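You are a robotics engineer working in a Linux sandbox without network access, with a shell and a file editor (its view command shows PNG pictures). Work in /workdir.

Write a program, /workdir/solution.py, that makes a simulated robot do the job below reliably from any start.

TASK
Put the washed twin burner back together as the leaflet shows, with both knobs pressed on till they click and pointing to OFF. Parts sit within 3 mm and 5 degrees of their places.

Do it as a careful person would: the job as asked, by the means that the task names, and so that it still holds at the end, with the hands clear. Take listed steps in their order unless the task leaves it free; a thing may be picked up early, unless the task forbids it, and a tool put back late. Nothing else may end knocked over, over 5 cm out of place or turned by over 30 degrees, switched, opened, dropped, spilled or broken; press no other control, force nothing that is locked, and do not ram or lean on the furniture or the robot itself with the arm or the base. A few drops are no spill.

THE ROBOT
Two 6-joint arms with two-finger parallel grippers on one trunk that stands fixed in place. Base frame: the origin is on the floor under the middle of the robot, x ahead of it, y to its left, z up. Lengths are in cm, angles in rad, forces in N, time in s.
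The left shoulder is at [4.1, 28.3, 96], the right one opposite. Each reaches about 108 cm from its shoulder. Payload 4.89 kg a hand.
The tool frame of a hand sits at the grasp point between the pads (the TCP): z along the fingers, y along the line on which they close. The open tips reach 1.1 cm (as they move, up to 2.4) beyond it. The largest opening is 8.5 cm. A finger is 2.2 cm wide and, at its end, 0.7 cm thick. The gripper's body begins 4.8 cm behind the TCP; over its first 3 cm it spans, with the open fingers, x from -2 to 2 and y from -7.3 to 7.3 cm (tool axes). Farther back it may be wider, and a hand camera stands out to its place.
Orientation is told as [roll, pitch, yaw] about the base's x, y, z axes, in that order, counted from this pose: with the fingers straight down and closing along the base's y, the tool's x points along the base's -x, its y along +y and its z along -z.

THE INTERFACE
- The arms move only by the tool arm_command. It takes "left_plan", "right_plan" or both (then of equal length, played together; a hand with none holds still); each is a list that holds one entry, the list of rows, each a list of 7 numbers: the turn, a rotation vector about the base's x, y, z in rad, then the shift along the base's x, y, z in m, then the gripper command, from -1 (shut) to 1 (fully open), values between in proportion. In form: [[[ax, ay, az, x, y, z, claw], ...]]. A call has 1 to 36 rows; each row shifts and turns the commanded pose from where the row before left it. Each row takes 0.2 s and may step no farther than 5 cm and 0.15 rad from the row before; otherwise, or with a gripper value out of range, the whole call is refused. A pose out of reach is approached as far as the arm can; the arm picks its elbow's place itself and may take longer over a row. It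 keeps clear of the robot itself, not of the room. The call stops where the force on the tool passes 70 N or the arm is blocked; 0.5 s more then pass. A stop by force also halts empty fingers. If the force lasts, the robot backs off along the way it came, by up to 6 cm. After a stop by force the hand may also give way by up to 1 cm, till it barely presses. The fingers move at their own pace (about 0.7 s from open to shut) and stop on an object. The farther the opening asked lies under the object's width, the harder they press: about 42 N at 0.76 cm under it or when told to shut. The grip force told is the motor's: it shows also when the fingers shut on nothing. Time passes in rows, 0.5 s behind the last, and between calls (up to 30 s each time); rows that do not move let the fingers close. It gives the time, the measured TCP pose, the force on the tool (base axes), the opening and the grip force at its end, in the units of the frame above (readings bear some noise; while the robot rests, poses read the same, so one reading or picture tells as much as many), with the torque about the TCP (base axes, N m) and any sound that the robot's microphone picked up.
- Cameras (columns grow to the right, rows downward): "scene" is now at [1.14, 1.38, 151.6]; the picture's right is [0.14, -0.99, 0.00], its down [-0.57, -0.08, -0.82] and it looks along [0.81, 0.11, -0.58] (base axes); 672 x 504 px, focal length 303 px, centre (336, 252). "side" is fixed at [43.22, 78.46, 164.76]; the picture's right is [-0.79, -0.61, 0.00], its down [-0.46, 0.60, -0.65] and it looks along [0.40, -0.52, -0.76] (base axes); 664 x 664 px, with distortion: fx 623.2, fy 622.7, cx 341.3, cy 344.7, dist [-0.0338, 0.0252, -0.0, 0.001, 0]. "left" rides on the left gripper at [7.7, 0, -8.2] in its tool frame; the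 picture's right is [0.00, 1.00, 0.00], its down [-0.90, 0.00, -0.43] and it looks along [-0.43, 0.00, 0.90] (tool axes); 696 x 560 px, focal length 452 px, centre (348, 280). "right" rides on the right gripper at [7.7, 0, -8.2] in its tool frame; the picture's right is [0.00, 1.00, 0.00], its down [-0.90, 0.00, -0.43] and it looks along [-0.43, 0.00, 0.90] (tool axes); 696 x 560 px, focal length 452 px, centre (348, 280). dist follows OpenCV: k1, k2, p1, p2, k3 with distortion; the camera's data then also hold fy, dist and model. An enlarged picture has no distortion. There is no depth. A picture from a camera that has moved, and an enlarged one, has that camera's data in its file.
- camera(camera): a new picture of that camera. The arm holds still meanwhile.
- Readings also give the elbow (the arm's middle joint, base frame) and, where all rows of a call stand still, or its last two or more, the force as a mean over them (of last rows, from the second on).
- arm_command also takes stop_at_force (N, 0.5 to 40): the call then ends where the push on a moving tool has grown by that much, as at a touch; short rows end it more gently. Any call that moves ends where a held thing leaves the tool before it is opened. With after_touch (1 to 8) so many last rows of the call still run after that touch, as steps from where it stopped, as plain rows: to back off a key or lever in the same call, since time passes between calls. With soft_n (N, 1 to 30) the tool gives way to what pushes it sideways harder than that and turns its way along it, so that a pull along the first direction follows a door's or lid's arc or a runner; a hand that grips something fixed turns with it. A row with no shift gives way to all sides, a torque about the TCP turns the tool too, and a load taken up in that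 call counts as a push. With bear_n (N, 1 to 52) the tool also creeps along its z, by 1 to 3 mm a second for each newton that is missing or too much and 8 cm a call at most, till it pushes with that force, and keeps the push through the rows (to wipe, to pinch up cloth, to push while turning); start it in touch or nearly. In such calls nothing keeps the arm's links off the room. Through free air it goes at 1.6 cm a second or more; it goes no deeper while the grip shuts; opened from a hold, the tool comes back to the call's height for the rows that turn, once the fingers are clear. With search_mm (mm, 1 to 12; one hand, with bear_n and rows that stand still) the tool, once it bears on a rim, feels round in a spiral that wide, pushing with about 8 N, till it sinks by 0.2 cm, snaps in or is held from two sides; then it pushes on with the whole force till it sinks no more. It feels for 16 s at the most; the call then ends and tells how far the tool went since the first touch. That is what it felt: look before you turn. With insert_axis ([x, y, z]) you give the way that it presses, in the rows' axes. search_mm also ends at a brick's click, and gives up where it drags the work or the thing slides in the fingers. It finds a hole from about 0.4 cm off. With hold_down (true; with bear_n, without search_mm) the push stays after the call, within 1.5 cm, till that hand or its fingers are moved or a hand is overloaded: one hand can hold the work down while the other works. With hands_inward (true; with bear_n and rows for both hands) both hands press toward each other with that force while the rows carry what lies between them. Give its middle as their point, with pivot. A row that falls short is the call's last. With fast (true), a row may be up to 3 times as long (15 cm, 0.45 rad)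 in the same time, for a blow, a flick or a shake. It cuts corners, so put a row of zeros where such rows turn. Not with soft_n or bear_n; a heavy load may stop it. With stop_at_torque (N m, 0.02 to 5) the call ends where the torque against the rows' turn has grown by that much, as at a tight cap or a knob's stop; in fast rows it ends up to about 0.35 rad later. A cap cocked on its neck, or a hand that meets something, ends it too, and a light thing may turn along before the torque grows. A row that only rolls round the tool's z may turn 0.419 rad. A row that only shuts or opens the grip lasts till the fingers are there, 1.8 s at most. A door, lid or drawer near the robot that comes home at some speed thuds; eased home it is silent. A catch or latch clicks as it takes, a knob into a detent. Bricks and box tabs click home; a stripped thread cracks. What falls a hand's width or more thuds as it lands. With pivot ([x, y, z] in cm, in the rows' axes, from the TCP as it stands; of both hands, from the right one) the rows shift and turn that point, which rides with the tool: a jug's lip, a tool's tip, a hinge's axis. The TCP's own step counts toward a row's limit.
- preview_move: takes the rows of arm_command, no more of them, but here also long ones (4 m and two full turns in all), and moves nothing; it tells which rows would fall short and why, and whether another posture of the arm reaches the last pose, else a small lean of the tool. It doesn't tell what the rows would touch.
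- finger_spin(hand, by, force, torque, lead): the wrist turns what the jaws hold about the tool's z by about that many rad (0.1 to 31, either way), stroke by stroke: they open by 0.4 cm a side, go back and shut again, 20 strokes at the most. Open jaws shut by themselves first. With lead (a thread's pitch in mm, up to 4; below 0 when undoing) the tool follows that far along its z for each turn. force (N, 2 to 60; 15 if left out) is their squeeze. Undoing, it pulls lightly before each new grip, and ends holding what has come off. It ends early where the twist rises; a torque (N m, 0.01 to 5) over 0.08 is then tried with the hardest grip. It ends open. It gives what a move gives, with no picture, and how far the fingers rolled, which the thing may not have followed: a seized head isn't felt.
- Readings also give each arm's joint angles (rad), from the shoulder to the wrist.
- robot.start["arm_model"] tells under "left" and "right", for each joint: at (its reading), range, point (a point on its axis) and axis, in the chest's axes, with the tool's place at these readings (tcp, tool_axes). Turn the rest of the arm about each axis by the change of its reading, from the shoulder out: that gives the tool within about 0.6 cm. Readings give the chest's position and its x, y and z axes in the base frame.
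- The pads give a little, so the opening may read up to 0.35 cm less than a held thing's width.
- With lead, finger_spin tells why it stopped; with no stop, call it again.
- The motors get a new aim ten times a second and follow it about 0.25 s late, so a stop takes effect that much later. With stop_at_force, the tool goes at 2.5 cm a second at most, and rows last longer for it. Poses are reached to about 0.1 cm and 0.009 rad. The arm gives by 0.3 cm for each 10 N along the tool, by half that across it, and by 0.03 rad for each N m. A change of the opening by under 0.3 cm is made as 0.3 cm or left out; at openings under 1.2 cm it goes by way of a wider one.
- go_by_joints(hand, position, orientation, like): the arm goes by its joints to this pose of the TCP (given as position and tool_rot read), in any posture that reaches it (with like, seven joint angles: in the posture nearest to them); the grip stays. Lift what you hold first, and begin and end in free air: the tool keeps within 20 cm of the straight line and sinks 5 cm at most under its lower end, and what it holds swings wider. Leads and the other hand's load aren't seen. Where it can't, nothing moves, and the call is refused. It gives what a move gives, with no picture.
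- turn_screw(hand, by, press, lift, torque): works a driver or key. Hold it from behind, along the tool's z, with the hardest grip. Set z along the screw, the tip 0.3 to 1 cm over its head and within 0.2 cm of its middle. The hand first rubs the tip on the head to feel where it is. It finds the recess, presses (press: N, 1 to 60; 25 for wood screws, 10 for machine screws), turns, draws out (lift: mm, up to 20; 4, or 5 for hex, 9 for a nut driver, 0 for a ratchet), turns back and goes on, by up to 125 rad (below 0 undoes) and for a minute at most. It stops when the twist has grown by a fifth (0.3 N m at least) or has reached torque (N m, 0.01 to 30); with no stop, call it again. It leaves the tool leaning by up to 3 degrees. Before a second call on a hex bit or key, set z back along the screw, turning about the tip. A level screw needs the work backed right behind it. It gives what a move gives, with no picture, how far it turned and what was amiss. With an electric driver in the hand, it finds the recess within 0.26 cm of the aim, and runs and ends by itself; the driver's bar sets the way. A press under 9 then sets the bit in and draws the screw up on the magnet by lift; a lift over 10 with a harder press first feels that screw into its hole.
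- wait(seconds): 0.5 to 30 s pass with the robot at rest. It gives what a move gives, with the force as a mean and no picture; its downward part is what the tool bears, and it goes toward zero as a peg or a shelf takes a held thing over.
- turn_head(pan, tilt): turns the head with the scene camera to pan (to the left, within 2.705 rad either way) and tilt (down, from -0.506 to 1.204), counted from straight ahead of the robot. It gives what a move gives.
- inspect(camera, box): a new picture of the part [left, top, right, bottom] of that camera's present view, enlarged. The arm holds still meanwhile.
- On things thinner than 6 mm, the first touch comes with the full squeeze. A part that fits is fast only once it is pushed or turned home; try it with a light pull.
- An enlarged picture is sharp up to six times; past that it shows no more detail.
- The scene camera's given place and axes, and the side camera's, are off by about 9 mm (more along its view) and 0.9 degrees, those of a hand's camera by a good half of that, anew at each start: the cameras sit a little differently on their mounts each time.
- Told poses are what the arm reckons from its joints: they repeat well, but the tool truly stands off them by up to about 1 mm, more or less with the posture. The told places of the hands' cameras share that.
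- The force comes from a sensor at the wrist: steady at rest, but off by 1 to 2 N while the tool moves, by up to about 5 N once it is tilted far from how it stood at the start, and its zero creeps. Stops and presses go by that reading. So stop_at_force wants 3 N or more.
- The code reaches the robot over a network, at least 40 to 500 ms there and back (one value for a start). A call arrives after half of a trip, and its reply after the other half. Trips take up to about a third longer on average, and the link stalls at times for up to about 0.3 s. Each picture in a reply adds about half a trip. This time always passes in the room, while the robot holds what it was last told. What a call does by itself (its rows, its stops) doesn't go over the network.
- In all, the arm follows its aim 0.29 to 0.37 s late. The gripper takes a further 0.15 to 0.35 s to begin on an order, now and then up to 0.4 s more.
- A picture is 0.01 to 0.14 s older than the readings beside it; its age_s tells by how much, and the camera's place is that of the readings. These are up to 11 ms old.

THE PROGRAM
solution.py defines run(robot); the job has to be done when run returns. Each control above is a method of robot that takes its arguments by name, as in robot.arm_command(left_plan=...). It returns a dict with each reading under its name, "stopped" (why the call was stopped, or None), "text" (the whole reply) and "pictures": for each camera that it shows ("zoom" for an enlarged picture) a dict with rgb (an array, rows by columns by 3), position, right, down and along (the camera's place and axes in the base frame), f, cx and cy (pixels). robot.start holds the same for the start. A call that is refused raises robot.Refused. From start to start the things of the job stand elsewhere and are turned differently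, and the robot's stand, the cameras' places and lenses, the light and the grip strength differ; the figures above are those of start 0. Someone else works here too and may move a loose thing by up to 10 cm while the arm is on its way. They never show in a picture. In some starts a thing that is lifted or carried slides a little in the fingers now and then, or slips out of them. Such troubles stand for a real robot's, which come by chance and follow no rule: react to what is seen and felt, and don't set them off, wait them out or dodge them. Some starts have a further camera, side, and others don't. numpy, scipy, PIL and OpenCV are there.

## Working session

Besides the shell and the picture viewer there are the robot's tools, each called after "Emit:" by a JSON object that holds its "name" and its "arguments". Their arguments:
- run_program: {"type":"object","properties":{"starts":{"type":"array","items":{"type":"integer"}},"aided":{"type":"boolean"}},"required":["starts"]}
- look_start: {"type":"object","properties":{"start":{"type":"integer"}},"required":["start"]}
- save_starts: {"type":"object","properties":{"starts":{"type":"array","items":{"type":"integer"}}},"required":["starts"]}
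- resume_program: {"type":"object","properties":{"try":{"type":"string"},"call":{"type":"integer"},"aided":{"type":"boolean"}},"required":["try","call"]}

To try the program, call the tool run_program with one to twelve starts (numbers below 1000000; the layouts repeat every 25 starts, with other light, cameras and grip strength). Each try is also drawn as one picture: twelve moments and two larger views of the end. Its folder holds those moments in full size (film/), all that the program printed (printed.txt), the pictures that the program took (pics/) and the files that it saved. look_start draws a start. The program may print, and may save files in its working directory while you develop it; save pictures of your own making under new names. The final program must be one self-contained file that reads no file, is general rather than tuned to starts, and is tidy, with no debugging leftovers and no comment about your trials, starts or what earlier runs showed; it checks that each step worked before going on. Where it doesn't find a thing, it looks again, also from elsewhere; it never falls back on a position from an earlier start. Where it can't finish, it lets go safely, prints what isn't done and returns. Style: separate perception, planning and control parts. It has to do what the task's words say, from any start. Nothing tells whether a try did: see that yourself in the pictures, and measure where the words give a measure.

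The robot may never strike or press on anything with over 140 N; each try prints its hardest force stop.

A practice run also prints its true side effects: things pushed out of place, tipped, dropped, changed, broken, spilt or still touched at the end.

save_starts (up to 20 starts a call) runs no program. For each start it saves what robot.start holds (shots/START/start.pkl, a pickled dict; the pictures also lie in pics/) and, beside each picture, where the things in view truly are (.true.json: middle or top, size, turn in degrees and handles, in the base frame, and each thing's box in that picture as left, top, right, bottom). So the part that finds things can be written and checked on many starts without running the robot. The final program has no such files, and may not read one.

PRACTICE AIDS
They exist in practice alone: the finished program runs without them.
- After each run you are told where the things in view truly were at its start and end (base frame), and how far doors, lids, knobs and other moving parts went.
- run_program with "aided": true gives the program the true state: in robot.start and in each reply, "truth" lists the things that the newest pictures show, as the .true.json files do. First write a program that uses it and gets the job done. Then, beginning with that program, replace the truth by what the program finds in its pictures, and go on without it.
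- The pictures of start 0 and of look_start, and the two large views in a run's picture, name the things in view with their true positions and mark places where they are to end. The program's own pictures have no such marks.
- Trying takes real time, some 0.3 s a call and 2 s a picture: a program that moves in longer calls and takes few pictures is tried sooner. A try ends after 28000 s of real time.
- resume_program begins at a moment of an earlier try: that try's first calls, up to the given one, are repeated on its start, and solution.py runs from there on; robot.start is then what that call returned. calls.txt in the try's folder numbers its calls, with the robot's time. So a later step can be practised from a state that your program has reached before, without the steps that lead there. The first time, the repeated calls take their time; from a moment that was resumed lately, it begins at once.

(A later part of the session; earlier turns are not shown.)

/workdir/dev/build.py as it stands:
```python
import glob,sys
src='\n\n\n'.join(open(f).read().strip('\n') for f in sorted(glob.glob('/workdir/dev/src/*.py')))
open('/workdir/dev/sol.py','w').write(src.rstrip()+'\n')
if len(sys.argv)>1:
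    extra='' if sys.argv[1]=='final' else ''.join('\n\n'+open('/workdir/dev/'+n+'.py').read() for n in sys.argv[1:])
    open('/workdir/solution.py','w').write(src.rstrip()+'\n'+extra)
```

View /workdir/runs/025_start118/film.png

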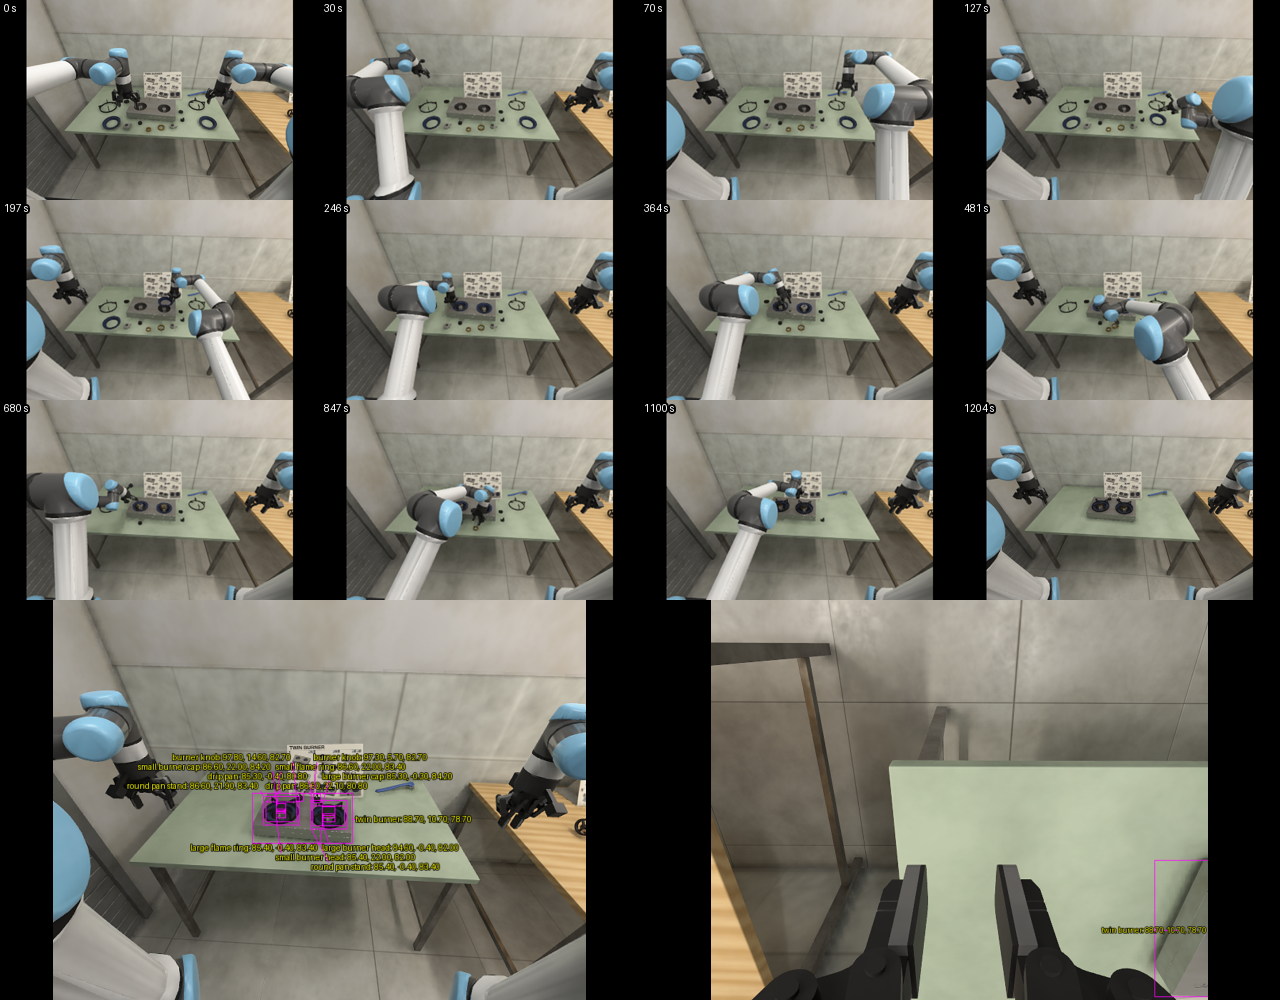

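```bash
cd /workdir/dev && python3 build.py final && cp /workdir/solution.py final_v2.py && cp -r src src_v7 && awk 'length>120' /workdir/solution.py | wc -l; grep -nE "truth|open\(|pickle|imread|imwrite|np\.load|aided" /workdir/solution.py; python3 -m pyflakes /workdir/solution.py 2>&1 | head; python3 -c "import ast;ast.parse(open('/workdir/solution.py').read())"; md5sum /workdir/solution.py
```

```text
0
python3.13: No module named pyflakes
bc6c669a75b10468acf972ea1e4adacd  /workdir/solution.py
```

Emit:
{"name": "run_program", "arguments": {"starts": [1016,1017,1018,1019,1020,1021,1022,1023]}}

```text
start 1016: the program ran to its end; ended at 669 s after 276 calls; force stops 0; side effects: none; picture: runs/026_start1016/film.png
truly, at the start (base frame, cm): twin burner middle [89.4, 19.3, 78.7], turned -82.0 degrees; drip pan middle [78.3, 66.2, 75.0], turned 17.0 degrees; large burner head middle [65.7, 39.0, 75.4], turned -6.0 degrees; large flame ring middle [67.5, 13.7, 74.6], turned -147.0 degrees; large burner cap middle [80.1, 49.5, 74.7], turned -89.0 degrees; round pan stand middle [99.3, 57.6, 76.4], turned -91.0 degrees; drip pan middle [70.0, -18.2, 75.0], turned -90.0 degrees; small burner head middle [68.8, 1.2, 75.4], turned 164.0 degrees; small flame ring middle [66.3, 51.4, 74.6], turned -101.0 degrees; small burner cap middle [83.3, -16.1, 74.7], turned -48.0 degrees; round pan stand middle [101.1, -19.5, 76.4], turned -27.0 degrees; burner knob middle [67.8, 25.0, 75.4], turned -34.0 degrees; burner knob middle [61.8, -4.5, 75.4], turned -157.0 degrees
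truly, at the end (base frame, cm): twin burner middle [89.4, 19.3, 78.7], turned -82.0 degrees; drip pan middle [90.6, 30.8, 80.8], turned -9.0 degrees; large burner head middle [91.4, 30.8, 82.0], turned -82.0 degrees; large flame ring middle [90.6, 30.7, 83.4], turned 146.0 degrees; large burner cap middle [90.6, 30.7, 84.2], turned -17.0 degrees; round pan stand middle [90.6, 30.8, 83.4], turned 8.0 degrees; drip pan middle [93.4, 8.5, 80.8], turned 5.0 degrees; small burner head middle [94.7, 8.7, 82.0], turned -82.0 degrees; small flame ring middle [93.6, 8.5, 83.4], turned -12.0 degrees; small burner cap middle [93.5, 8.5, 84.2], turned -48.0 degrees; round pan stand middle [93.4, 8.6, 83.4], turned 8.0 degrees; burner knob middle [80.0, 22.6, 82.7], turned -82.0 degrees; burner knob middle [81.2, 13.7, 82.7], turned -82.0 degrees
Looking again: the fingers met something over the large burner head.
Looking again: the large burner head slipped out of the fingers.
The burner is assembled.

start 1017: the program ran to its end; ended at 636 s after 265 calls; force stops 0; side effects: none; picture: runs/026_start1017/film.png
truly, at the start (base frame, cm): twin burner middle [88.9, 11.2, 78.7], turned -90.0 degrees; drip pan middle [79.5, 57.2, 75.0], turned 87.0 degrees; large burner head middle [66.8, 35.2, 75.4], turned -92.0 degrees; large flame ring middle [65.8, 3.3, 74.6], turned -108.0 degrees; large burner cap middle [83.3, 39.1, 74.7], turned -96.0 degrees; round pan stand middle [107.2, 50.2, 76.4], turned -9.0 degrees; drip pan middle [68.0, -34.0, 75.0], turned 60.0 degrees; small burner head middle [84.5, -19.7, 75.4], turned -13.0 degrees; small flame ring middle [68.4, 12.0, 74.6], turned 61.0 degrees; small burner cap middle [92.3, -18.7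, 74.7], turned -173.0 degrees; round pan stand middle [101.1, -34.5, 76.4], turned 154.0 degrees; burner knob middle [69.5, 20.9, 75.4], turned 1.0 degrees; burner knob middle [71.9, -6.2, 75.4], turned -112.0 degrees
truly, at the end (base frame, cm): twin burner middle [88.9, 11.2, 78.7], turned -90.0 degrees; drip pan middle [91.4, 22.4, 80.8], turned 62.0 degrees; large burner head middle [92.3, 22.5, 82.0], turned -90.0 degrees; large flame ring middle [91.4, 22.5, 83.4], turned 13.0 degrees; large burner cap middle [91.4, 22.5, 84.2], turned -56.0 degrees; round pan stand middle [91.5, 22.5, 83.4], turned 0.0 degrees; drip pan middle [91.6, 0.1, 80.8], turned 10.0 degrees; small burner head middle [92.8, 0.1, 82.0], turned -89.0 degrees; small flame ring middle [91.6, 0.0, 83.4], turned -88.0 degrees; small burner cap middle [91.6, 0.0, 84.2], turned 152.0 degrees; round pan stand middle [91.7, 0.1, 83.4], turned -180.0 degrees; burner knob middle [80.0, 15.7, 82.7], turned -89.0 degrees; burner knob middle [80.0, 6.7, 82.7], turned -90.0 degrees
The burner is assembled.

start 1018: the program ran to its end; ended at 773 s after 296 calls; force stops 0; side effects: none; picture: runs/026_start1018/film.png
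truly, at the start (base frame, cm): twin burner middle [88.7, 10.7, 78.7], turned 87.0 degrees; drip pan middle [69.6, 44.3, 75.0], turned -84.0 degrees; large burner head middle [66.8, 29.7, 75.4], turned -144.0 degrees; large flame ring middle [67.4, 1.5, 74.6], turned 140.0 degrees; large burner cap middle [101.1, 40.2, 74.7], turned -27.0 degrees; round pan stand middle [91.0, 56.1, 76.4], turned 163.0 degrees; drip pan middle [75.2, -39.2, 75.0], turned 132.0 degrees; small burner head middle [68.8, -8.9, 75.4], turned 177.0 degrees; small flame ring middle [64.8, 11.8, 74.6], turned -167.0 degrees; small burner cap middle [88.3, -16.9, 74.7], turned -85.0 degrees; round pan stand middle [100.9, -34.7, 76.4], turned -41.0 degrees; burner knob middle [71.4, 20.1, 75.4], turned -83.0 degrees; burner knob middle [77.5, -17.3, 75.4], turned 37.0 degrees
truly, at the end (base frame, cm): twin burner middle [88.7, 10.7, 78.7], turned 87.0 degrees; drip pan middle [86.6, 22.0, 80.8], turned -98.0 degrees; large burner head middle [84.6, -0.3, 82.0], turned 86.0 degrees; large flame ring middle [85.3, -0.3, 83.4], turned -49.0 degrees; large burner cap middle [85.3, -0.3, 84.2], turned -75.0 degrees; round pan stand middle [86.6, 22.0, 83.4], turned -93.0 degrees; drip pan middle [85.4, -0.4, 80.8], turned 143.0 degrees; small burner head middle [85.3, 22.0, 82.0], turned 88.0 degrees; small flame ring middle [86.6, 22.0, 83.4], turned -81.0 degrees; small burner cap middle [86.6, 22.0, 84.2], turned -133.0 degrees; round pan stand middle [85.3, -0.5, 83.4], turned -3.0 degrees; burner knob middle [97.3, 5.7, 82.7], turned 87.0 degrees; burner knob middle [97.8, 14.6, 82.7], turned 86.0 degrees
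Looking again: the pan stand has moved.
The burner is assembled.

start 1019: the program ran to its end; ended at 632 s after 282 calls; force stops 0; side effects: none; picture: runs/026_start1019/film.png
truly, at the start (base frame, cm): twin burner middle [86.4, 14.5, 78.7], turned -92.0 degrees; drip pan middle [71.5, 48.6, 75.0], turned 91.0 degrees; large burner head middle [66.1, 34.5, 75.4], turned 2.0 degrees; large flame ring middle [67.6, 5.5, 74.6], turned -93.0 degrees; large burner cap middle [98.3, 45.7, 74.7], turned 170.0 degrees; round pan stand middle [90.2, 60.3, 76.4], turned 8.0 degrees; drip pan middle [77.1, -28.6, 75.0], turned 1.0 degrees; small burner head middle [72.2, -15.7, 75.4], turned 23.0 degrees; small flame ring middle [67.1, 16.7, 74.6], turned -145.0 degrees; small burner cap middle [82.3, -15.2, 74.7], turned -23.0 degrees; round pan stand middle [98.4, -23.2, 76.4], turned 51.0 degrees; burner knob middle [67.5, 25.7, 75.4], turned -117.0 degrees; burner knob middle [65.6, -1.4, 75.4], turned -93.0 degrees
truly, at the end (base frame, cm): twin burner middle [86.4, 14.5, 78.7], turned -92.0 degrees; drip pan middle [89.5, 25.6, 80.8], turned 70.0 degrees; large burner head middle [90.3, 25.5, 82.0], turned -92.0 degrees; large flame ring middle [89.5, 25.5, 83.4], turned 27.0 degrees; large burner cap middle [89.4, 25.6, 84.2], turned 130.0 degrees; round pan stand middle [89.4, 25.6, 83.4], turned 88.0 degrees; drip pan middle [88.9, 3.2, 80.8], turned -48.0 degrees; small burner head middle [90.0, 3.2, 82.0], turned -92.0 degrees; small flame ring middle [88.8, 3.2, 83.4], turned 73.0 degrees; small burner cap middle [88.8, 3.2, 84.2], turned -88.0 degrees; round pan stand middle [88.9, 3.2, 83.4], turned 89.0 degrees;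 burner knob middle [77.7, 19.2, 82.7], turned -92.0 degrees; burner knob middle [77.4, 10.3, 82.7], turned -92.0 degrees
The burner is assembled.

start 1020: the program ran to its end; ended at 820 s after 327 calls; force stops 0; side effects: none; picture: runs/026_start1020/film.png
truly, at the start (base frame, cm): twin burner middle [86.6, 15.0, 78.7], turned -90.0 degrees; drip pan middle [75.0, 56.1, 75.0], turned 162.0 degrees; large burner head middle [68.8, 40.9, 75.4], turned -169.0 degrees; large flame ring middle [68.8, 11.4, 74.6], turned 93.0 degrees; large burner cap middle [104.8, 27.6, 74.7], turned 11.0 degrees; round pan stand middle [96.9, 59.9, 76.4], turned 100.0 degrees; drip pan middle [69.0, -20.3, 75.0], turned -62.0 degrees; small burner head middle [65.3, -4.7, 75.4], turned 10.0 degrees; small flame ring middle [65.7, 18.7, 74.6], turned 9.0 degrees; small burner cap middle [84.9, -15.6, 74.7], turned -104.0 degrees; round pan stand middle [92.4, -29.6, 76.4], turned -80.0 degrees; burner knob middle [67.8, 29.6, 75.4], turned -105.0 degrees; burner knob middle [69.6, 3.3, 75.4], turned -66.0 degrees
truly, at the end (base frame, cm): twin burner middle [86.6, 15.0, 78.7], turned -90.0 degrees; drip pan middle [89.3, 26.2, 80.8], turned 145.0 degrees; large burner head middle [90.1, 26.2, 82.0], turned -90.0 degrees; large flame ring middle [89.3, 26.2, 83.4], turned -149.0 degrees; large burner cap middle [89.3, 26.2, 84.2], turned -75.0 degrees; round pan stand middle [89.3, 26.2, 83.4], turned 180.0 degrees; drip pan middle [89.2, 3.9, 80.8], turned 0.0 degrees; small burner head middle [90.5, 3.8, 82.0], turned -90.0 degrees; small flame ring middle [89.3, 3.8, 83.4], turned -170.0 degrees; small burner cap middle [89.3, 3.8, 84.2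], turned -165.0 degrees; round pan stand middle [89.3, 3.8, 83.4], turned -90.0 degrees; burner knob middle [77.7, 19.4, 82.7], turned -90.0 degrees; burner knob middle [77.7, 10.5, 82.7], turned -89.0 degrees
Looking again: the drip pan slipped out of the fingers.
Looking again: the large burner head is not where it was.
Looking again: the pan stand slipped out of the fingers.
The burner is assembled.

start 1021: the program ran to its end; ended at 687 s after 272 calls; force stops 0; side effects: none; picture: runs/026_start1021/film.png
truly, at the start (base frame, cm): twin burner middle [88.1, 15.6, 78.7], turned -90.0 degrees; drip pan middle [70.4, 48.4, 75.0], turned -90.0 degrees; large burner head middle [69.7, 33.1, 75.4], turned 7.0 degrees; large flame ring middle [64.3, 12.3, 74.6], turned -53.0 degrees; large burner cap middle [86.9, 44.4, 74.7], turned -91.0 degrees; round pan stand middle [89.4, 60.8, 76.4], turned 91.0 degrees; drip pan middle [70.5, -23.1, 75.0], turned -126.0 degrees; small burner head middle [68.7, -6.4, 75.4], turned 168.0 degrees; small flame ring middle [69.9, 20.6, 74.6], turned -85.0 degrees; small burner cap middle [97.2, -10.9, 74.7], turned 116.0 degrees; round pan stand middle [102.3, -27.3, 76.4], turned 62.0 degrees; burner knob middle [75.4, 59.7, 75.4], turned -94.0 degrees; burner knob middle [70.0, 1.9, 75.4], turned -60.0 degrees
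truly, at the end (base frame, cm): twin burner middle [88.1, 15.6, 78.7], turned -90.0 degrees; drip pan middle [90.7, 26.9, 80.8], turned -108.0 degrees; large burner head middle [91.6, 26.8, 82.0], turned -90.0 degrees; large flame ring middle [90.7, 26.9, 83.4], turned 62.0 degrees; large burner cap middle [90.7, 26.9, 84.2], turned -70.0 degrees; round pan stand middle [90.8, 26.8, 83.4], turned -180.0 degrees; drip pan middle [90.7, 4.4, 80.8], turned -75.0 degrees; small burner head middle [91.9, 4.4, 82.0], turned -90.0 degrees; small flame ring middle [90.8, 4.4, 83.4], turned 160.0 degrees; small burner cap middle [90.8, 4.4, 84.2], turned 121.0 degrees; round pan stand middle [90.8, 4.4, 83.4], turned 90.0 degrees; burner knob middle [79.2, 20.1, 82.7], turned -89.0 degrees; burner knob middle [79.2, 11.1, 82.7], turned -89.0 degrees
The burner is assembled.

start 1022: the program ran to its end; ended at 674 s after 282 calls; force stops 0; side effects: none; picture: runs/026_start1022/film.png
truly, at the start (base frame, cm): twin burner middle [92.3, 15.7, 78.7], turned -91.0 degrees; drip pan middle [76.5, 53.0, 75.0], turned 130.0 degrees; large burner head middle [70.4, 36.2, 75.4], turned 171.0 degrees; large flame ring middle [72.6, 10.5, 74.6], turned -90.0 degrees; large burner cap middle [92.1, 42.5, 74.7], turned -94.0 degrees; round pan stand middle [100.0, 57.8, 76.4], turned -1.0 degrees; drip pan middle [75.0, -18.3, 75.0], turned -98.0 degrees; small burner head middle [74.0, -4.0, 75.4], turned -63.0 degrees; small flame ring middle [74.4, 18.5, 74.6], turned 16.0 degrees; small burner cap middle [103.2, -13.2, 74.7], turned 86.0 degrees; round pan stand middle [94.6, -28.7, 76.4], turned -91.0 degrees; burner knob middle [69.7, 27.3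, 75.4], turned -80.0 degrees; burner knob middle [74.7, 3.4, 75.4], turned -62.0 degrees
truly, at the end (base frame, cm): twin burner middle [92.3, 15.7, 78.7], turned -91.0 degrees; drip pan middle [95.1, 26.9, 80.8], turned 134.0 degrees; large burner head middle [95.9, 26.9, 82.0], turned -91.0 degrees; large flame ring middle [95.1, 26.9, 83.4], turned -107.0 degrees; large burner cap middle [95.1, 26.9, 84.2], turned -76.0 degrees; round pan stand middle [95.1, 26.8, 83.4], turned 89.0 degrees; drip pan middle [95.0, 4.5, 80.8], turned -33.0 degrees; small burner head middle [96.0, 4.4, 82.0], turned -91.0 degrees; small flame ring middle [94.8, 4.4, 83.4], turned -61.0 degrees; small burner cap middle [94.8, 4.3, 84.2], turned 98.0 degrees; round pan stand middle [95.0, 4.5, 83.4], turned -1.0 degrees; burner knob middle [83.4, 20.3, 82.7], turned -90.0 degrees; burner knob middle [83.3, 11.3, 82.7], turned -90.0 degrees
The burner is assembled.

start 1023: the program ran to its end; ended at 718 s after 295 calls; force stops 0; side effects: none; picture: runs/026_start1023/film.png
truly, at the start (base frame, cm): twin burner middle [91.5, 10.6, 78.7], turned -93.0 degrees; drip pan middle [79.1, 44.9, 75.0], turned -87.0 degrees; large burner head middle [70.8, 29.6, 75.4], turned 86.0 degrees; large flame ring middle [70.7, 6.8, 74.6], turned 111.0 degrees; large burner cap middle [93.7, 38.1, 74.7], turned -83.0 degrees; round pan stand middle [106.7, 55.9, 76.4], turned 122.0 degrees; drip pan middle [74.7, -25.0, 75.0], turned -1.0 degrees; small burner head middle [71.6, -12.2, 75.4], turned 175.0 degrees; small flame ring middle [69.5, 14.8, 74.6], turned -104.0 degrees; small burner cap middle [86.3, -19.5, 74.7], turned -83.0 degrees; round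 pan stand middle [105.1, -26.6, 76.4], turned 109.0 degrees; burner knob middle [70.2, 22.5, 75.4], turned -62.0 degrees; burner knob middle [73.6, -2.9, 75.4], turned -153.0 degrees
truly, at the end (base frame, cm): twin burner middle [91.5, 10.6, 78.7], turned -93.0 degrees; drip pan middle [94.8, 21.7, 80.8], turned -70.0 degrees; large burner head middle [95.7, 21.6, 82.0], turned -93.0 degrees; large flame ring middle [94.9, 21.7, 83.4], turned -40.0 degrees; large burner cap middle [94.9, 21.7, 84.2], turned -68.0 degrees; round pan stand middle [94.8, 21.7, 83.4], turned 177.0 degrees; drip pan middle [93.5, -0.7, 80.8], turned -59.0 degrees; small burner head middle [94.7, -0.8, 82.0], turned -93.0 degrees; small flame ring middle [93.5, -0.8, 83.4], turned 162.0 degrees; small burner cap middle [93.4, -0.7, 84.2], turned -158.0 degrees; round pan stand middle [93.6, -0.7, 83.4], turned 86.0 degrees; burner knob middle [82.9, 15.6, 82.7], turned -93.0 degrees; burner knob middle [82.4, 6.7, 82.7], turned -94.0 degrees
Looking again: the pan stand slipped out of the fingers.
The burner is assembled.
```

```bash
cd /workdir/dev && cat > e026.txt <<'EOF'
1016: twin burner middle [89.4, 19.3, 78.7], turned -82.0 degrees; drip pan middle [90.6, 30.8, 80.8], turned -9.0 degrees; large burner head middle [91.4, 30.8, 82.0], turned -82.0 degrees; large flame ring middle [90.6, 30.7, 83.4], turned 146.0 degrees; large burner cap middle [90.6, 30.7, 84.2], turned -17.0 degrees; round pan stand middle [90.6, 30.8, 83.4], turned 8.0 degrees; drip pan middle [93.4, 8.5, 80.8], turned 5.0 degrees; small burner head middle [94.7, 8.7, 82.0], turned -82.0 degrees; small flame ring middle [93.6, 8.5, 83.4], turned -12.0 degrees; small burner cap middle [93.5, 8.5, 84.2], turned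 -48.0 degrees; round pan stand middle [93.4, 8.6, 83.4], turned 8.0 degrees; burner knob middle [80.0, 22.6, 82.7], turned -82.0 degrees; burner knob middle [81.2, 13.7, 82.7], turned -82.0 degrees
1017: twin burner middle [88.9, 11.2, 78.7], turned -90.0 degrees; drip pan middle [91.4, 22.4, 80.8], turned 62.0 degrees; large burner head middle [92.3, 22.5, 82.0], turned -90.0 degrees; large flame ring middle [91.4, 22.5, 83.4], turned 13.0 degrees; large burner cap middle [91.4, 22.5, 84.2], turned -56.0 degrees; round pan stand middle [91.5, 22.5, 83.4], turned 0.0 degrees; drip pan middle [91.6, 0.1, 80.8], turned 10.0 degrees; small burner head middle [92.8, 0.1, 82.0], turned -89.0 degrees; small flame ring middle [91.6, 0.0, 83.4], turned -88.0 degrees; small burner cap middle [91.6, 0.0, 84.2], turned 152.0 degrees; round pan stand middle [91.7, 0.1, 83.4], turned -180.0 degrees; burner knob middle [80.0, 15.7, 82.7], turned -89.0 degrees; burner knob middle [80.0, 6.7, 82.7], turned -90.0 degrees
1018: twin burner middle [88.7, 10.7, 78.7], turned 87.0 degrees; drip pan middle [86.6, 22.0, 80.8], turned -98.0 degrees; large burner head middle [84.6, -0.3, 82.0], turned 86.0 degrees; large flame ring middle [85.3, -0.3, 83.4], turned -49.0 degrees; large burner cap middle [85.3, -0.3, 84.2], turned -75.0 degrees; round pan stand middle [86.6, 22.0, 83.4], turned -93.0 degrees; drip pan middle [85.4, -0.4, 80.8], turned 143.0 degrees; small burner head middle [85.3, 22.0, 82.0], turned 88.0 degrees; small flame ring middle [86.6, 22.0, 83.4], turned -81.0 degrees; small burner cap middle [86.6, 22.0, 84.2], turned -133.0 degrees; round pan stand middle [85.3, -0.5, 83.4], turned -3.0 degrees; burner knob middle [97.3, 5.7, 82.7], turned 87.0 degrees; burner knob middle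 [97.8, 14.6, 82.7], turned 86.0 degrees
1019: twin burner middle [86.4, 14.5, 78.7], turned -92.0 degrees; drip pan middle [89.5, 25.6, 80.8], turned 70.0 degrees; large burner head middle [90.3, 25.5, 82.0], turned -92.0 degrees; large flame ring middle [89.5, 25.5, 83.4], turned 27.0 degrees; large burner cap middle [89.4, 25.6, 84.2], turned 130.0 degrees; round pan stand middle [89.4, 25.6, 83.4], turned 88.0 degrees; drip pan middle [88.9, 3.2, 80.8], turned -48.0 degrees; small burner head middle [90.0, 3.2, 82.0], turned -92.0 degrees; small flame ring middle [88.8, 3.2, 83.4], turned 73.0 degrees; small burner cap middle [88.8, 3.2, 84.2], turned -88.0 degrees; round pan stand middle [88.9, 3.2, 83.4], turned 89.0 degrees; burner knob middle [77.7, 19.2, 82.7], turned -92.0 degrees; burner knob middle [77.4, 10.3, 82.7], turned -92.0 degrees
1020: twin burner middle [86.6, 15.0, 78.7], turned -90.0 degrees; drip pan middle [89.3, 26.2, 80.8], turned 145.0 degrees; large burner head middle [90.1, 26.2, 82.0], turned -90.0 degrees; large flame ring middle [89.3, 26.2, 83.4], turned -149.0 degrees; large burner cap middle [89.3, 26.2, 84.2], turned -75.0 degrees; round pan stand middle [89.3, 26.2, 83.4], turned 180.0 degrees; drip pan middle [89.2, 3.9, 80.8], turned 0.0 degrees; small burner head middle [90.5, 3.8, 82.0], turned -90.0 degrees; small flame ring middle [89.3, 3.8, 83.4], turned -170.0 degrees; small burner cap middle [89.3, 3.8, 84.2], turned -165.0 degrees; round pan stand middle [89.3, 3.8, 83.4], turned -90.0 degrees; burner knob middle [77.7, 19.4, 82.7], turned -90.0 degrees; burner knob middle [77.7, 10.5, 82.7], turned -89.0 degrees
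1021: twin burner middle [88.1, 15.6, 78.7], turned -90.0 degrees; drip pan middle [90.7, 26.9, 80.8], turned -108.0 degrees; large burner head middle [91.6, 26.8, 82.0], turned -90.0 degrees; large flame ring middle [90.7, 26.9, 83.4], turned 62.0 degrees; large burner cap middle [90.7, 26.9, 84.2], turned -70.0 degrees; round pan stand middle [90.8, 26.8, 83.4], turned -180.0 degrees; drip pan middle [90.7, 4.4, 80.8], turned -75.0 degrees; small burner head middle [91.9, 4.4, 82.0], turned -90.0 degrees; small flame ring middle [90.8, 4.4, 83.4], turned 160.0 degrees; small burner cap middle [90.8, 4.4, 84.2], turned 121.0 degrees; round pan stand middle [90.8, 4.4, 83.4], turned 90.0 degrees; burner knob middle [79.2, 20.1, 82.7], turned -89.0 degrees; burner knob middle [79.2, 11.1, 82.7], turned -89.0 degrees
1022: twin burner middle [92.3, 15.7, 78.7], turned -91.0 degrees; drip pan middle [95.1, 26.9, 80.8], turned 134.0 degrees; large burner head middle [95.9, 26.9, 82.0], turned -91.0 degrees; large flame ring middle [95.1, 26.9, 83.4], turned -107.0 degrees; large burner cap middle [95.1, 26.9, 84.2], turned -76.0 degrees; round pan stand middle [95.1, 26.8, 83.4], turned 89.0 degrees; drip pan middle [95.0, 4.5, 80.8], turned -33.0 degrees; small burner head middle [96.0, 4.4, 82.0], turned -91.0 degrees; small flame ring middle [94.8, 4.4, 83.4], turned -61.0 degrees; small burner cap middle [94.8, 4.3, 84.2], turned 98.0 degrees; round pan stand middle [95.0, 4.5, 83.4], turned -1.0 degrees; burner knob middle [83.4, 20.3, 82.7], turned -90.0 degrees; burner knob middle [83.3, 11.3, 82.7], turned -90.0 degrees
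1023: twin burner middle [91.5, 10.6, 78.7], turned -93.0 degrees; drip pan middle [94.8, 21.7, 80.8], turned -70.0 degrees; large burner head middle [95.7, 21.6, 82.0], turned -93.0 degrees; large flame ring middle [94.9, 21.7, 83.4], turned -40.0 degrees; large burner cap middle [94.9, 21.7, 84.2], turned -68.0 degrees; round pan stand middle [94.8, 21.7, 83.4], turned 177.0 degrees; drip pan middle [93.5, -0.7, 80.8], turned -59.0 degrees; small burner head middle [94.7, -0.8, 82.0], turned -93.0 degrees; small flame ring middle [93.5, -0.8, 83.4], turned 162.0 degrees; small burner cap middle [93.4, -0.7, 84.2], turned -158.0 degrees; round pan stand middle [93.6, -0.7, 83.4], turned 86.0 degrees; burner knob middle [82.9, 15.6, 82.7], turned -93.0 degrees; burner knob middle [82.4, 6.7, 82.7], turned -94.0 degrees
EOF
python3 chk.py e026.txt; ls /workdir/runs/026_start1016/film
```

```text
1016 12 parts; worst offset 0.15 cm (round pan stand), height 0.00, turn 0.5 deg OK
1017 12 parts; worst offset 0.13 cm (large flame ring), height 0.00, turn 0.5 deg OK
1018 12 parts; worst offset 0.19 cm (round pan stand), height 0.00, turn 1.1 deg OK
1019 12 parts; worst offset 0.15 cm (large flame ring), height 0.00, turn 0.6 deg OK
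1020 12 parts; worst offset 0.14 cm (drip pan), height 0.00, turn 1.0 deg OK
1021 12 parts; worst offset 0.12 cm (drip pan), height 0.00, turn 0.9 deg OK
1022 12 parts; worst offset 0.19 cm (small burner cap), height 0.00, turn 0.6 deg OK
1023 12 parts; worst offset 0.14 cm (small burner cap), height 0.00, turn 0.6 deg OK
00_0s.png
01_23s.png
02_49s.png
03_70s.png
04_126s.png
05_161s.png
06_228s.png
07_297s.png
08_375s.png
09_447s.png
10_564s.png
11_669s.png
```

Emit:
{"name": "run_program", "arguments": {"starts": [1024,1025,1026,1027,1028,1029,1030,1031]}}

```text
start 1024: the program ran to its end; ended at 787 s after 326 calls; force stops 0; side effects: none; picture: runs/027_start1024/film.png
truly, at the start (base frame, cm): twin burner middle [93.2, 19.5, 78.7], turned -91.0 degrees; drip pan middle [81.8, 65.4, 75.0], turned -177.0 degrees; large burner head middle [77.0, 51.3, 75.4], turned 55.0 degrees; large flame ring middle [73.0, 14.2, 74.6], turned -74.0 degrees; large burner cap middle [105.1, 49.5, 74.7], turned -154.0 degrees; round pan stand middle [104.4, 65.6, 76.4], turned -93.0 degrees; drip pan middle [81.5, -25.6, 75.0], turned 77.0 degrees; small burner head middle [72.3, -1.7, 75.4], turned 88.0 degrees; small flame ring middle [73.0, 27.6, 74.6], turned 30.0 degrees; small burner cap middle [75.5, -8.7, 74.7], turned -66.0 degrees; round pan stand middle [105.4, -16.3, 76.4], turned -63.0 degrees; burner knob middle [88.9, 52.9, 75.4], turned -101.0 degrees; burner knob middle [75.0, 5.9, 75.4], turned -27.0 degrees
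truly, at the end (base frame, cm): twin burner middle [93.2, 19.5, 78.7], turned -91.0 degrees; drip pan middle [96.1, 30.7, 80.8], turned -174.0 degrees; large burner head middle [96.9, 30.6, 82.0], turned -91.0 degrees; large flame ring middle [96.1, 30.6, 83.4], turned -78.0 degrees; large burner cap middle [96.1, 30.5, 84.2], turned 153.0 degrees; round pan stand middle [96.2, 30.6, 83.4], turned 179.0 degrees; drip pan middle [95.7, 8.2, 80.8], turned 102.0 degrees; small burner head middle [96.9, 8.3, 82.0], turned -91.0 degrees; small flame ring middle [95.7, 8.3, 83.4], turned 74.0 degrees; small burner cap middle [95.7, 8.3, 84.2], turned -3.0 degrees; round pan stand middle [95.7, 8.2, 83.4], turned -1.0 degrees; burner knob middle [84.4, 24.2, 82.7], turned -90.0 degrees; burner knob middle [84.2, 15.2, 82.7], turned -91.0 degrees
Looking again: the drip pan slipped out of the fingers.
Looking again: the small burner cap has moved.
The burner is assembled.

start 1025: the program ran to its end; ended at 801 s after 285 calls; force stops 0; side effects: none; picture: runs/027_start1025/film.png
truly, at the start (base frame, cm): twin burner middle [87.9, 7.9, 78.7], turned -86.0 degrees; drip pan middle [68.5, 48.8, 75.0], turned 47.0 degrees; large burner head middle [68.0, 30.0, 75.4], turned 4.0 degrees; large flame ring middle [65.7, 6.1, 74.6], turned 19.0 degrees; large burner cap middle [87.7, 39.2, 74.7], turned -99.0 degrees; round pan stand middle [105.3, 45.7, 76.4], turned 105.0 degrees; drip pan middle [68.1, -29.7, 75.0], turned -123.0 degrees; small burner head middle [67.6, -8.9, 75.4], turned 92.0 degrees; small flame ring middle [67.2, 14.5, 74.6], turned 20.0 degrees; small burner cap middle [85.8, -25.5, 74.7], turned -37.0 degrees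; round pan stand middle [99.4, -30.7, 76.4], turned 178.0 degrees; burner knob middle [67.8, 22.0, 75.4], turned -104.0 degrees; burner knob middle [69.1, -2.1, 75.4], turned -70.0 degrees
truly, at the end (base frame, cm): twin burner middle [87.9, 7.9, 78.7], turned -86.0 degrees; drip pan middle [89.8, 19.3, 80.8], turned 24.0 degrees; large burner head middle [90.6, 19.4, 82.0], turned -86.0 degrees; large flame ring middle [89.8, 19.3, 83.4], turned -22.0 degrees; large burner cap middle [89.9, 19.3, 84.2], turned -81.0 degrees; round pan stand middle [89.8, 19.5, 83.4], turned -176.0 degrees; drip pan middle [91.4, -3.0, 80.8], turned -178.0 degrees; small burner head middle [92.5, -2.9, 82.0], turned -86.0 degrees; small flame ring middle [91.3, -3.0, 83.4], turned 154.0 degrees; small burner cap middle [91.3, -3.0, 84.2], turned -69.0 degrees; round pan stand middle [91.4, -3.0, 83.4], turned -86.0 degrees; burner knob middle [78.7, 11.8, 82.7], turned -86.0 degrees; burner knob middle [79.3, 2.9, 82.7], turned -86.0 degrees
Looking again: the large burner head has moved.
The burner is assembled.

start 1026: the program ran to its end; ended at 673 s after 268 calls; force stops 0; side effects: none; picture: runs/027_start1026/film.png
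truly, at the start (base frame, cm): twin burner middle [91.1, 20.1, 78.7], turned -88.0 degrees; drip pan middle [71.4, 57.4, 75.0], turned -142.0 degrees; large burner head middle [70.1, 39.5, 75.4], turned 1.0 degrees; large flame ring middle [72.6, 15.5, 74.6], turned -90.0 degrees; large burner cap middle [88.0, 50.9, 74.7], turned -99.0 degrees; round pan stand middle [102.0, 53.5, 76.4], turned -90.0 degrees; drip pan middle [72.0, -19.8, 75.0], turned 68.0 degrees; small burner head middle [69.9, -3.1, 75.4], turned -174.0 degrees; small flame ring middle [73.4, 24.5, 74.6], turned -81.0 degrees; small burner cap middle [87.7, -7.8, 74.7], turned -120.0 degrees; round pan stand middle [104.4, -21.2, 76.4], turned -109.0 degrees; burner knob middle [74.1, 31.7, 75.4], turned -116.0 degrees; burner knob middle [69.4, 5.3, 75.4], turned -66.0 degrees
truly, at the end (base frame, cm): twin burner middle [91.1, 20.1, 78.7], turned -88.0 degrees; drip pan middle [93.6, 31.3, 80.8], turned -160.0 degrees; large burner head middle [94.3, 31.4, 82.0], turned -89.0 degrees; large flame ring middle [93.5, 31.4, 83.4], turned 150.0 degrees; large burner cap middle [93.5, 31.4, 84.2], turned -75.0 degrees; round pan stand middle [93.5, 31.4, 83.4], turned -88.0 degrees; drip pan middle [94.1, 9.0, 80.8], turned 147.0 degrees; small burner head middle [95.2, 9.0, 82.0], turned -89.0 degrees; small flame ring middle [94.1, 8.9, 83.4], turned -179.0 degrees; small burner cap middle [94.1, 8.9, 84.2], turned -171.0 degrees; round pan stand middle [94.1, 9.0, 83.4], turned -89.0 degrees; burner knob middle [82.1, 24.3, 82.7], turned -88.0 degrees; burner knob middle [82.3, 15.4, 82.7], turned -87.0 degrees
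The burner is assembled.

start 1027: the program ran to its end; ended at 762 s after 317 calls; force stops 0; side effects: none; picture: runs/027_start1027/film.png
truly, at the start (base frame, cm): twin burner middle [91.2, 14.2, 78.7], turned -90.0 degrees; drip pan middle [76.4, 53.7, 75.0], turned -107.0 degrees; large burner head middle [73.3, 34.9, 75.4], turned 3.0 degrees; large flame ring middle [72.6, 11.8, 74.6], turned -87.0 degrees; large burner cap middle [92.5, 58.8, 74.7], turned -113.0 degrees; round pan stand middle [109.6, 53.6, 76.4], turned 69.0 degrees; drip pan middle [83.2, -30.6, 75.0], turned -173.0 degrees; small burner head middle [71.5, -10.5, 75.4], turned -114.0 degrees; small flame ring middle [73.2, 19.6, 74.6], turned 166.0 degrees; small burner cap middle [88.6, -17.4, 74.7], turned 68.0 degrees; round pan stand middle [108.4, -18.0, 76.4], turned 90.0 degrees; burner knob middle [69.0, 26.3, 75.4], turned -101.0 degrees; burner knob middle [72.9, 0.1, 75.4], turned -152.0 degrees
truly, at the end (base frame, cm): twin burner middle [91.2, 14.2, 78.7], turned -90.0 degrees; drip pan middle [93.8, 25.4, 80.8], turned -114.0 degrees; large burner head middle [94.7, 25.4, 82.0], turned -90.0 degrees; large flame ring middle [93.9, 25.5, 83.4], turned 156.0 degrees; large burner cap middle [93.8, 25.5, 84.2], turned -125.0 degrees; round pan stand middle [93.9, 25.3, 83.4], turned 90.0 degrees; drip pan middle [94.0, 3.1, 80.8], turned -32.0 degrees; small burner head middle [95.0, 3.0, 82.0], turned -90.0 degrees; small flame ring middle [93.8, 3.1, 83.4], turned 80.0 degrees; small burner cap middle [93.7, 3.0, 84.2], turned 46.0 degrees; round pan stand middle [93.9, 3.0, 83.4], turned 90.0 degrees; burner knob middle [82.3, 18.7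, 82.7], turned -89.0 degrees; burner knob middle [82.3, 9.7, 82.7], turned -89.0 degrees
Looking again: the drip pan is not in the hand as it should be.
Looking again: the small burner cap is not as it was.
Looking again: the small burner cap slipped out of the fingers.
The burner is assembled.

start 1028: the program ran to its end; ended at 689 s after 268 calls; force stops 0; side effects: none; picture: runs/027_start1028/film.png
truly, at the start (base frame, cm): twin burner middle [91.3, 14.0, 78.7], turned -90.0 degrees; drip pan middle [69.4, 53.4, 75.0], turned -176.0 degrees; large burner head middle [65.4, 33.1, 75.4], turned -141.0 degrees; large flame ring middle [73.0, 11.8, 74.6], turned 126.0 degrees; large burner cap middle [83.7, 43.1, 74.7], turned -95.0 degrees; round pan stand middle [100.6, 51.4, 76.4], turned 155.0 degrees; drip pan middle [74.5, -22.8, 75.0], turned -143.0 degrees; small burner head middle [69.5, -1.7, 75.4], turned 175.0 degrees; small flame ring middle [63.8, 14.5, 74.6], turned -179.0 degrees; small burner cap middle [90.5, -29.7, 74.7], turned -35.0 degrees; round pan stand middle [104.6, -22.0, 76.4], turned -83.0 degrees; burner knob middle [74.2, 25.5, 75.4], turned -2.0 degrees; burner knob middle [65.0, 6.4, 75.4], turned 70.0 degrees
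truly, at the end (base frame, cm): twin burner middle [91.3, 14.0, 78.7], turned -90.0 degrees; drip pan middle [94.0, 25.3, 80.8], turned 173.0 degrees; large burner head middle [94.7, 25.2, 82.0], turned -89.0 degrees; large flame ring middle [94.0, 25.2, 83.4], turned 14.0 degrees; large burner cap middle [94.0, 25.2, 84.2], turned -31.0 degrees; round pan stand middle [94.0, 25.3, 83.4], turned 90.0 degrees; drip pan middle [94.2, 2.7, 80.8], turned -112.0 degrees; small burner head middle [95.2, 2.8, 82.0], turned -90.0 degrees; small flame ring middle [94.0, 2.8, 83.4], turned -39.0 degrees; small burner cap middle [94.0, 2.8, 84.2], turned -92.0 degrees; round pan stand middle [94.1, 2.8, 83.4], turned -90.0 degrees; burner knob middle [82.4, 18.4, 82.7], turned -89.0 degrees; burner knob middle [82.4, 9.5, 82.7], turned -89.0 degrees
The burner is assembled.

start 1029: the program ran to its end; ended at 679 s after 291 calls; force stops 0; side effects: none; picture: runs/027_start1029/film.png
truly, at the start (base frame, cm): twin burner middle [90.5, 14.9, 78.7], turned -89.0 degrees; drip pan middle [77.2, 61.9, 75.0], turned 40.0 degrees; large burner head middle [67.4, 37.1, 75.4], turned 154.0 degrees; large flame ring middle [67.0, 10.2, 74.6], turned 4.0 degrees; large burner cap middle [85.8, 45.6, 74.7], turned -74.0 degrees; round pan stand middle [103.8, 52.6, 76.4], turned -105.0 degrees; drip pan middle [73.0, -28.9, 75.0], turned -60.0 degrees; small burner head middle [66.6, -9.8, 75.4], turned 166.0 degrees; small flame ring middle [72.9, 18.9, 74.6], turned -81.0 degrees; small burner cap middle [77.8, -12.9, 74.7], turned -79.0 degrees; round pan stand middle [96.0, -27.7, 76.4], turned -79.0 degrees; burner knob middle [66.1, 19.7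, 75.4], turned -95.0 degrees; burner knob middle [68.5, 0.9, 75.4], turned -37.0 degrees
truly, at the end (base frame, cm): twin burner middle [90.5, 14.9, 78.7], turned -89.0 degrees; drip pan middle [93.0, 26.3, 80.8], turned 20.0 degrees; large burner head middle [93.8, 26.2, 82.0], turned -89.0 degrees; large flame ring middle [93.0, 26.2, 83.4], turned 121.0 degrees; large burner cap middle [93.0, 26.2, 84.2], turned -38.0 degrees; round pan stand middle [93.0, 26.1, 83.4], turned -89.0 degrees; drip pan middle [93.5, 3.8, 80.8], turned -143.0 degrees; small burner head middle [94.6, 3.8, 82.0], turned -89.0 degrees; small flame ring middle [93.4, 3.8, 83.4], turned -104.0 degrees; small burner cap middle [93.4, 3.8, 84.2], turned -164.0 degrees; round pan stand middle [93.4, 3.7, 83.4], turned -88.0 degrees; burner knob middle [81.5, 19.2, 82.7], turned -89.0 degrees; burner knob middle [81.7, 10.3, 82.7], turned -88.0 degrees
Looking again: the drip pan has moved.
The burner is assembled.

start 1030: the program ran to its end; ended at 667 s after 271 calls; force stops 0; side effects: none; picture: runs/027_start1030/film.png
truly, at the start (base frame, cm): twin burner middle [90.6, 14.1, 78.7], turned -91.0 degrees; drip pan middle [83.9, 63.8, 75.0], turned -131.0 degrees; large burner head middle [73.2, 41.7, 75.4], turned 179.0 degrees; large flame ring middle [72.0, 10.7, 74.6], turned -92.0 degrees; large burner cap middle [93.8, 44.7, 74.7], turned -109.0 degrees; round pan stand middle [111.4, 59.2, 76.4], turned -125.0 degrees; drip pan middle [84.7, -25.9, 75.0], turned -91.0 degrees; small burner head middle [72.3, -9.3, 75.4], turned -69.0 degrees; small flame ring middle [71.3, 18.7, 74.6], turned -58.0 degrees; small burner cap middle [86.3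, -14.1, 74.7], turned 0.0 degrees; round pan stand middle [104.4, -27.0, 76.4], turned -7.0 degrees; burner knob middle [74.2, 29.2, 75.4], turned -100.0 degrees; burner knob middle [73.3, -0.4, 75.4], turned -94.0 degrees
truly, at the end (base frame, cm): twin burner middle [90.6, 14.1, 78.7], turned -91.0 degrees; drip pan middle [93.4, 25.3, 80.8], turned -141.0 degrees; large burner head middle [94.2, 25.2, 82.0], turned -90.0 degrees; large flame ring middle [93.4, 25.2, 83.4], turned 89.0 degrees; large burner cap middle [93.3, 25.2, 84.2], turned -110.0 degrees; round pan stand middle [93.4, 25.2, 83.4], turned 179.0 degrees; drip pan middle [93.3, 2.8, 80.8], turned -172.0 degrees; small burner head middle [94.4, 2.8, 82.0], turned -90.0 degrees; small flame ring middle [93.2, 2.9, 83.4], turned -171.0 degrees; small burner cap middle [93.2, 2.9, 84.2], turned -69.0 degrees; round pan stand middle [93.3, 2.8, 83.4], turned 0.0 degrees; burner knob middle [81.7, 18.6, 82.7], turned -90.0 degrees; burner knob middle [81.7, 9.7, 82.7], turned -90.0 degrees
Looking again: the large flame ring is not where it was.
The burner is assembled.

start 1031: the program ran to its end; ended at 586 s after 265 calls; force stops 0; side effects: none; picture: runs/027_start1031/film.png
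truly, at the start (base frame, cm): twin burner middle [90.9, 18.6, 78.7], turned 95.0 degrees; drip pan middle [72.4, 61.9, 75.0], turned -21.0 degrees; large burner head middle [65.9, 44.2, 75.4], turned -31.0 degrees; large flame ring middle [68.4, 15.0, 74.6], turned -103.0 degrees; large burner cap middle [77.4, 46.8, 74.7], turned -7.0 degrees; round pan stand middle [100.5, 57.8, 76.4], turned -30.0 degrees; drip pan middle [75.8, -29.4, 75.0], turned 0.0 degrees; small burner head middle [65.2, -4.6, 75.4], turned 163.0 degrees; small flame ring middle [68.8, 23.2, 74.6], turned -13.0 degrees; small burner cap middle [83.9, -9.5, 74.7], turned -43.0 degrees; round pan stand middle [101.2, -27.8, 76.4], turned 174.0 degrees; burner knob middle [70.0, 29.5, 75.4], turned -4.0 degrees; burner knob middle [68.6, 6.0, 75.4], turned -150.0 degrees
truly, at the end (base frame, cm): twin burner middle [90.9, 18.6, 78.7], turned 95.0 degrees; drip pan middle [87.2, 29.6, 80.8], turned -50.0 degrees; large burner head middle [88.3, 7.2, 82.0], turned 94.0 degrees; large flame ring middle [89.1, 7.2, 83.4], turned 167.0 degrees; large burner cap middle [89.1, 7.2, 84.2], turned 46.0 degrees; round pan stand middle [87.3, 29.7, 83.4], turned -85.0 degrees; drip pan middle [89.1, 7.3, 80.8], turned -49.0 degrees; small burner head middle [86.2, 29.5, 82.0], turned 95.0 degrees; small flame ring middle [87.3, 29.6, 83.4], turned 60.0 degrees; small burner cap middle [87.3, 29.7, 84.2], turned -73.0 degrees; round pan stand middle [89.1, 7.4, 83.4], turned -175.0 degrees; burner knob middle [99.4, 23.8, 82.7], turned 94.0 degrees; burner knob middle [100.1, 14.9, 82.7], turned 95.0 degrees
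Looking again: the small flame ring has moved.
The burner is assembled.
```

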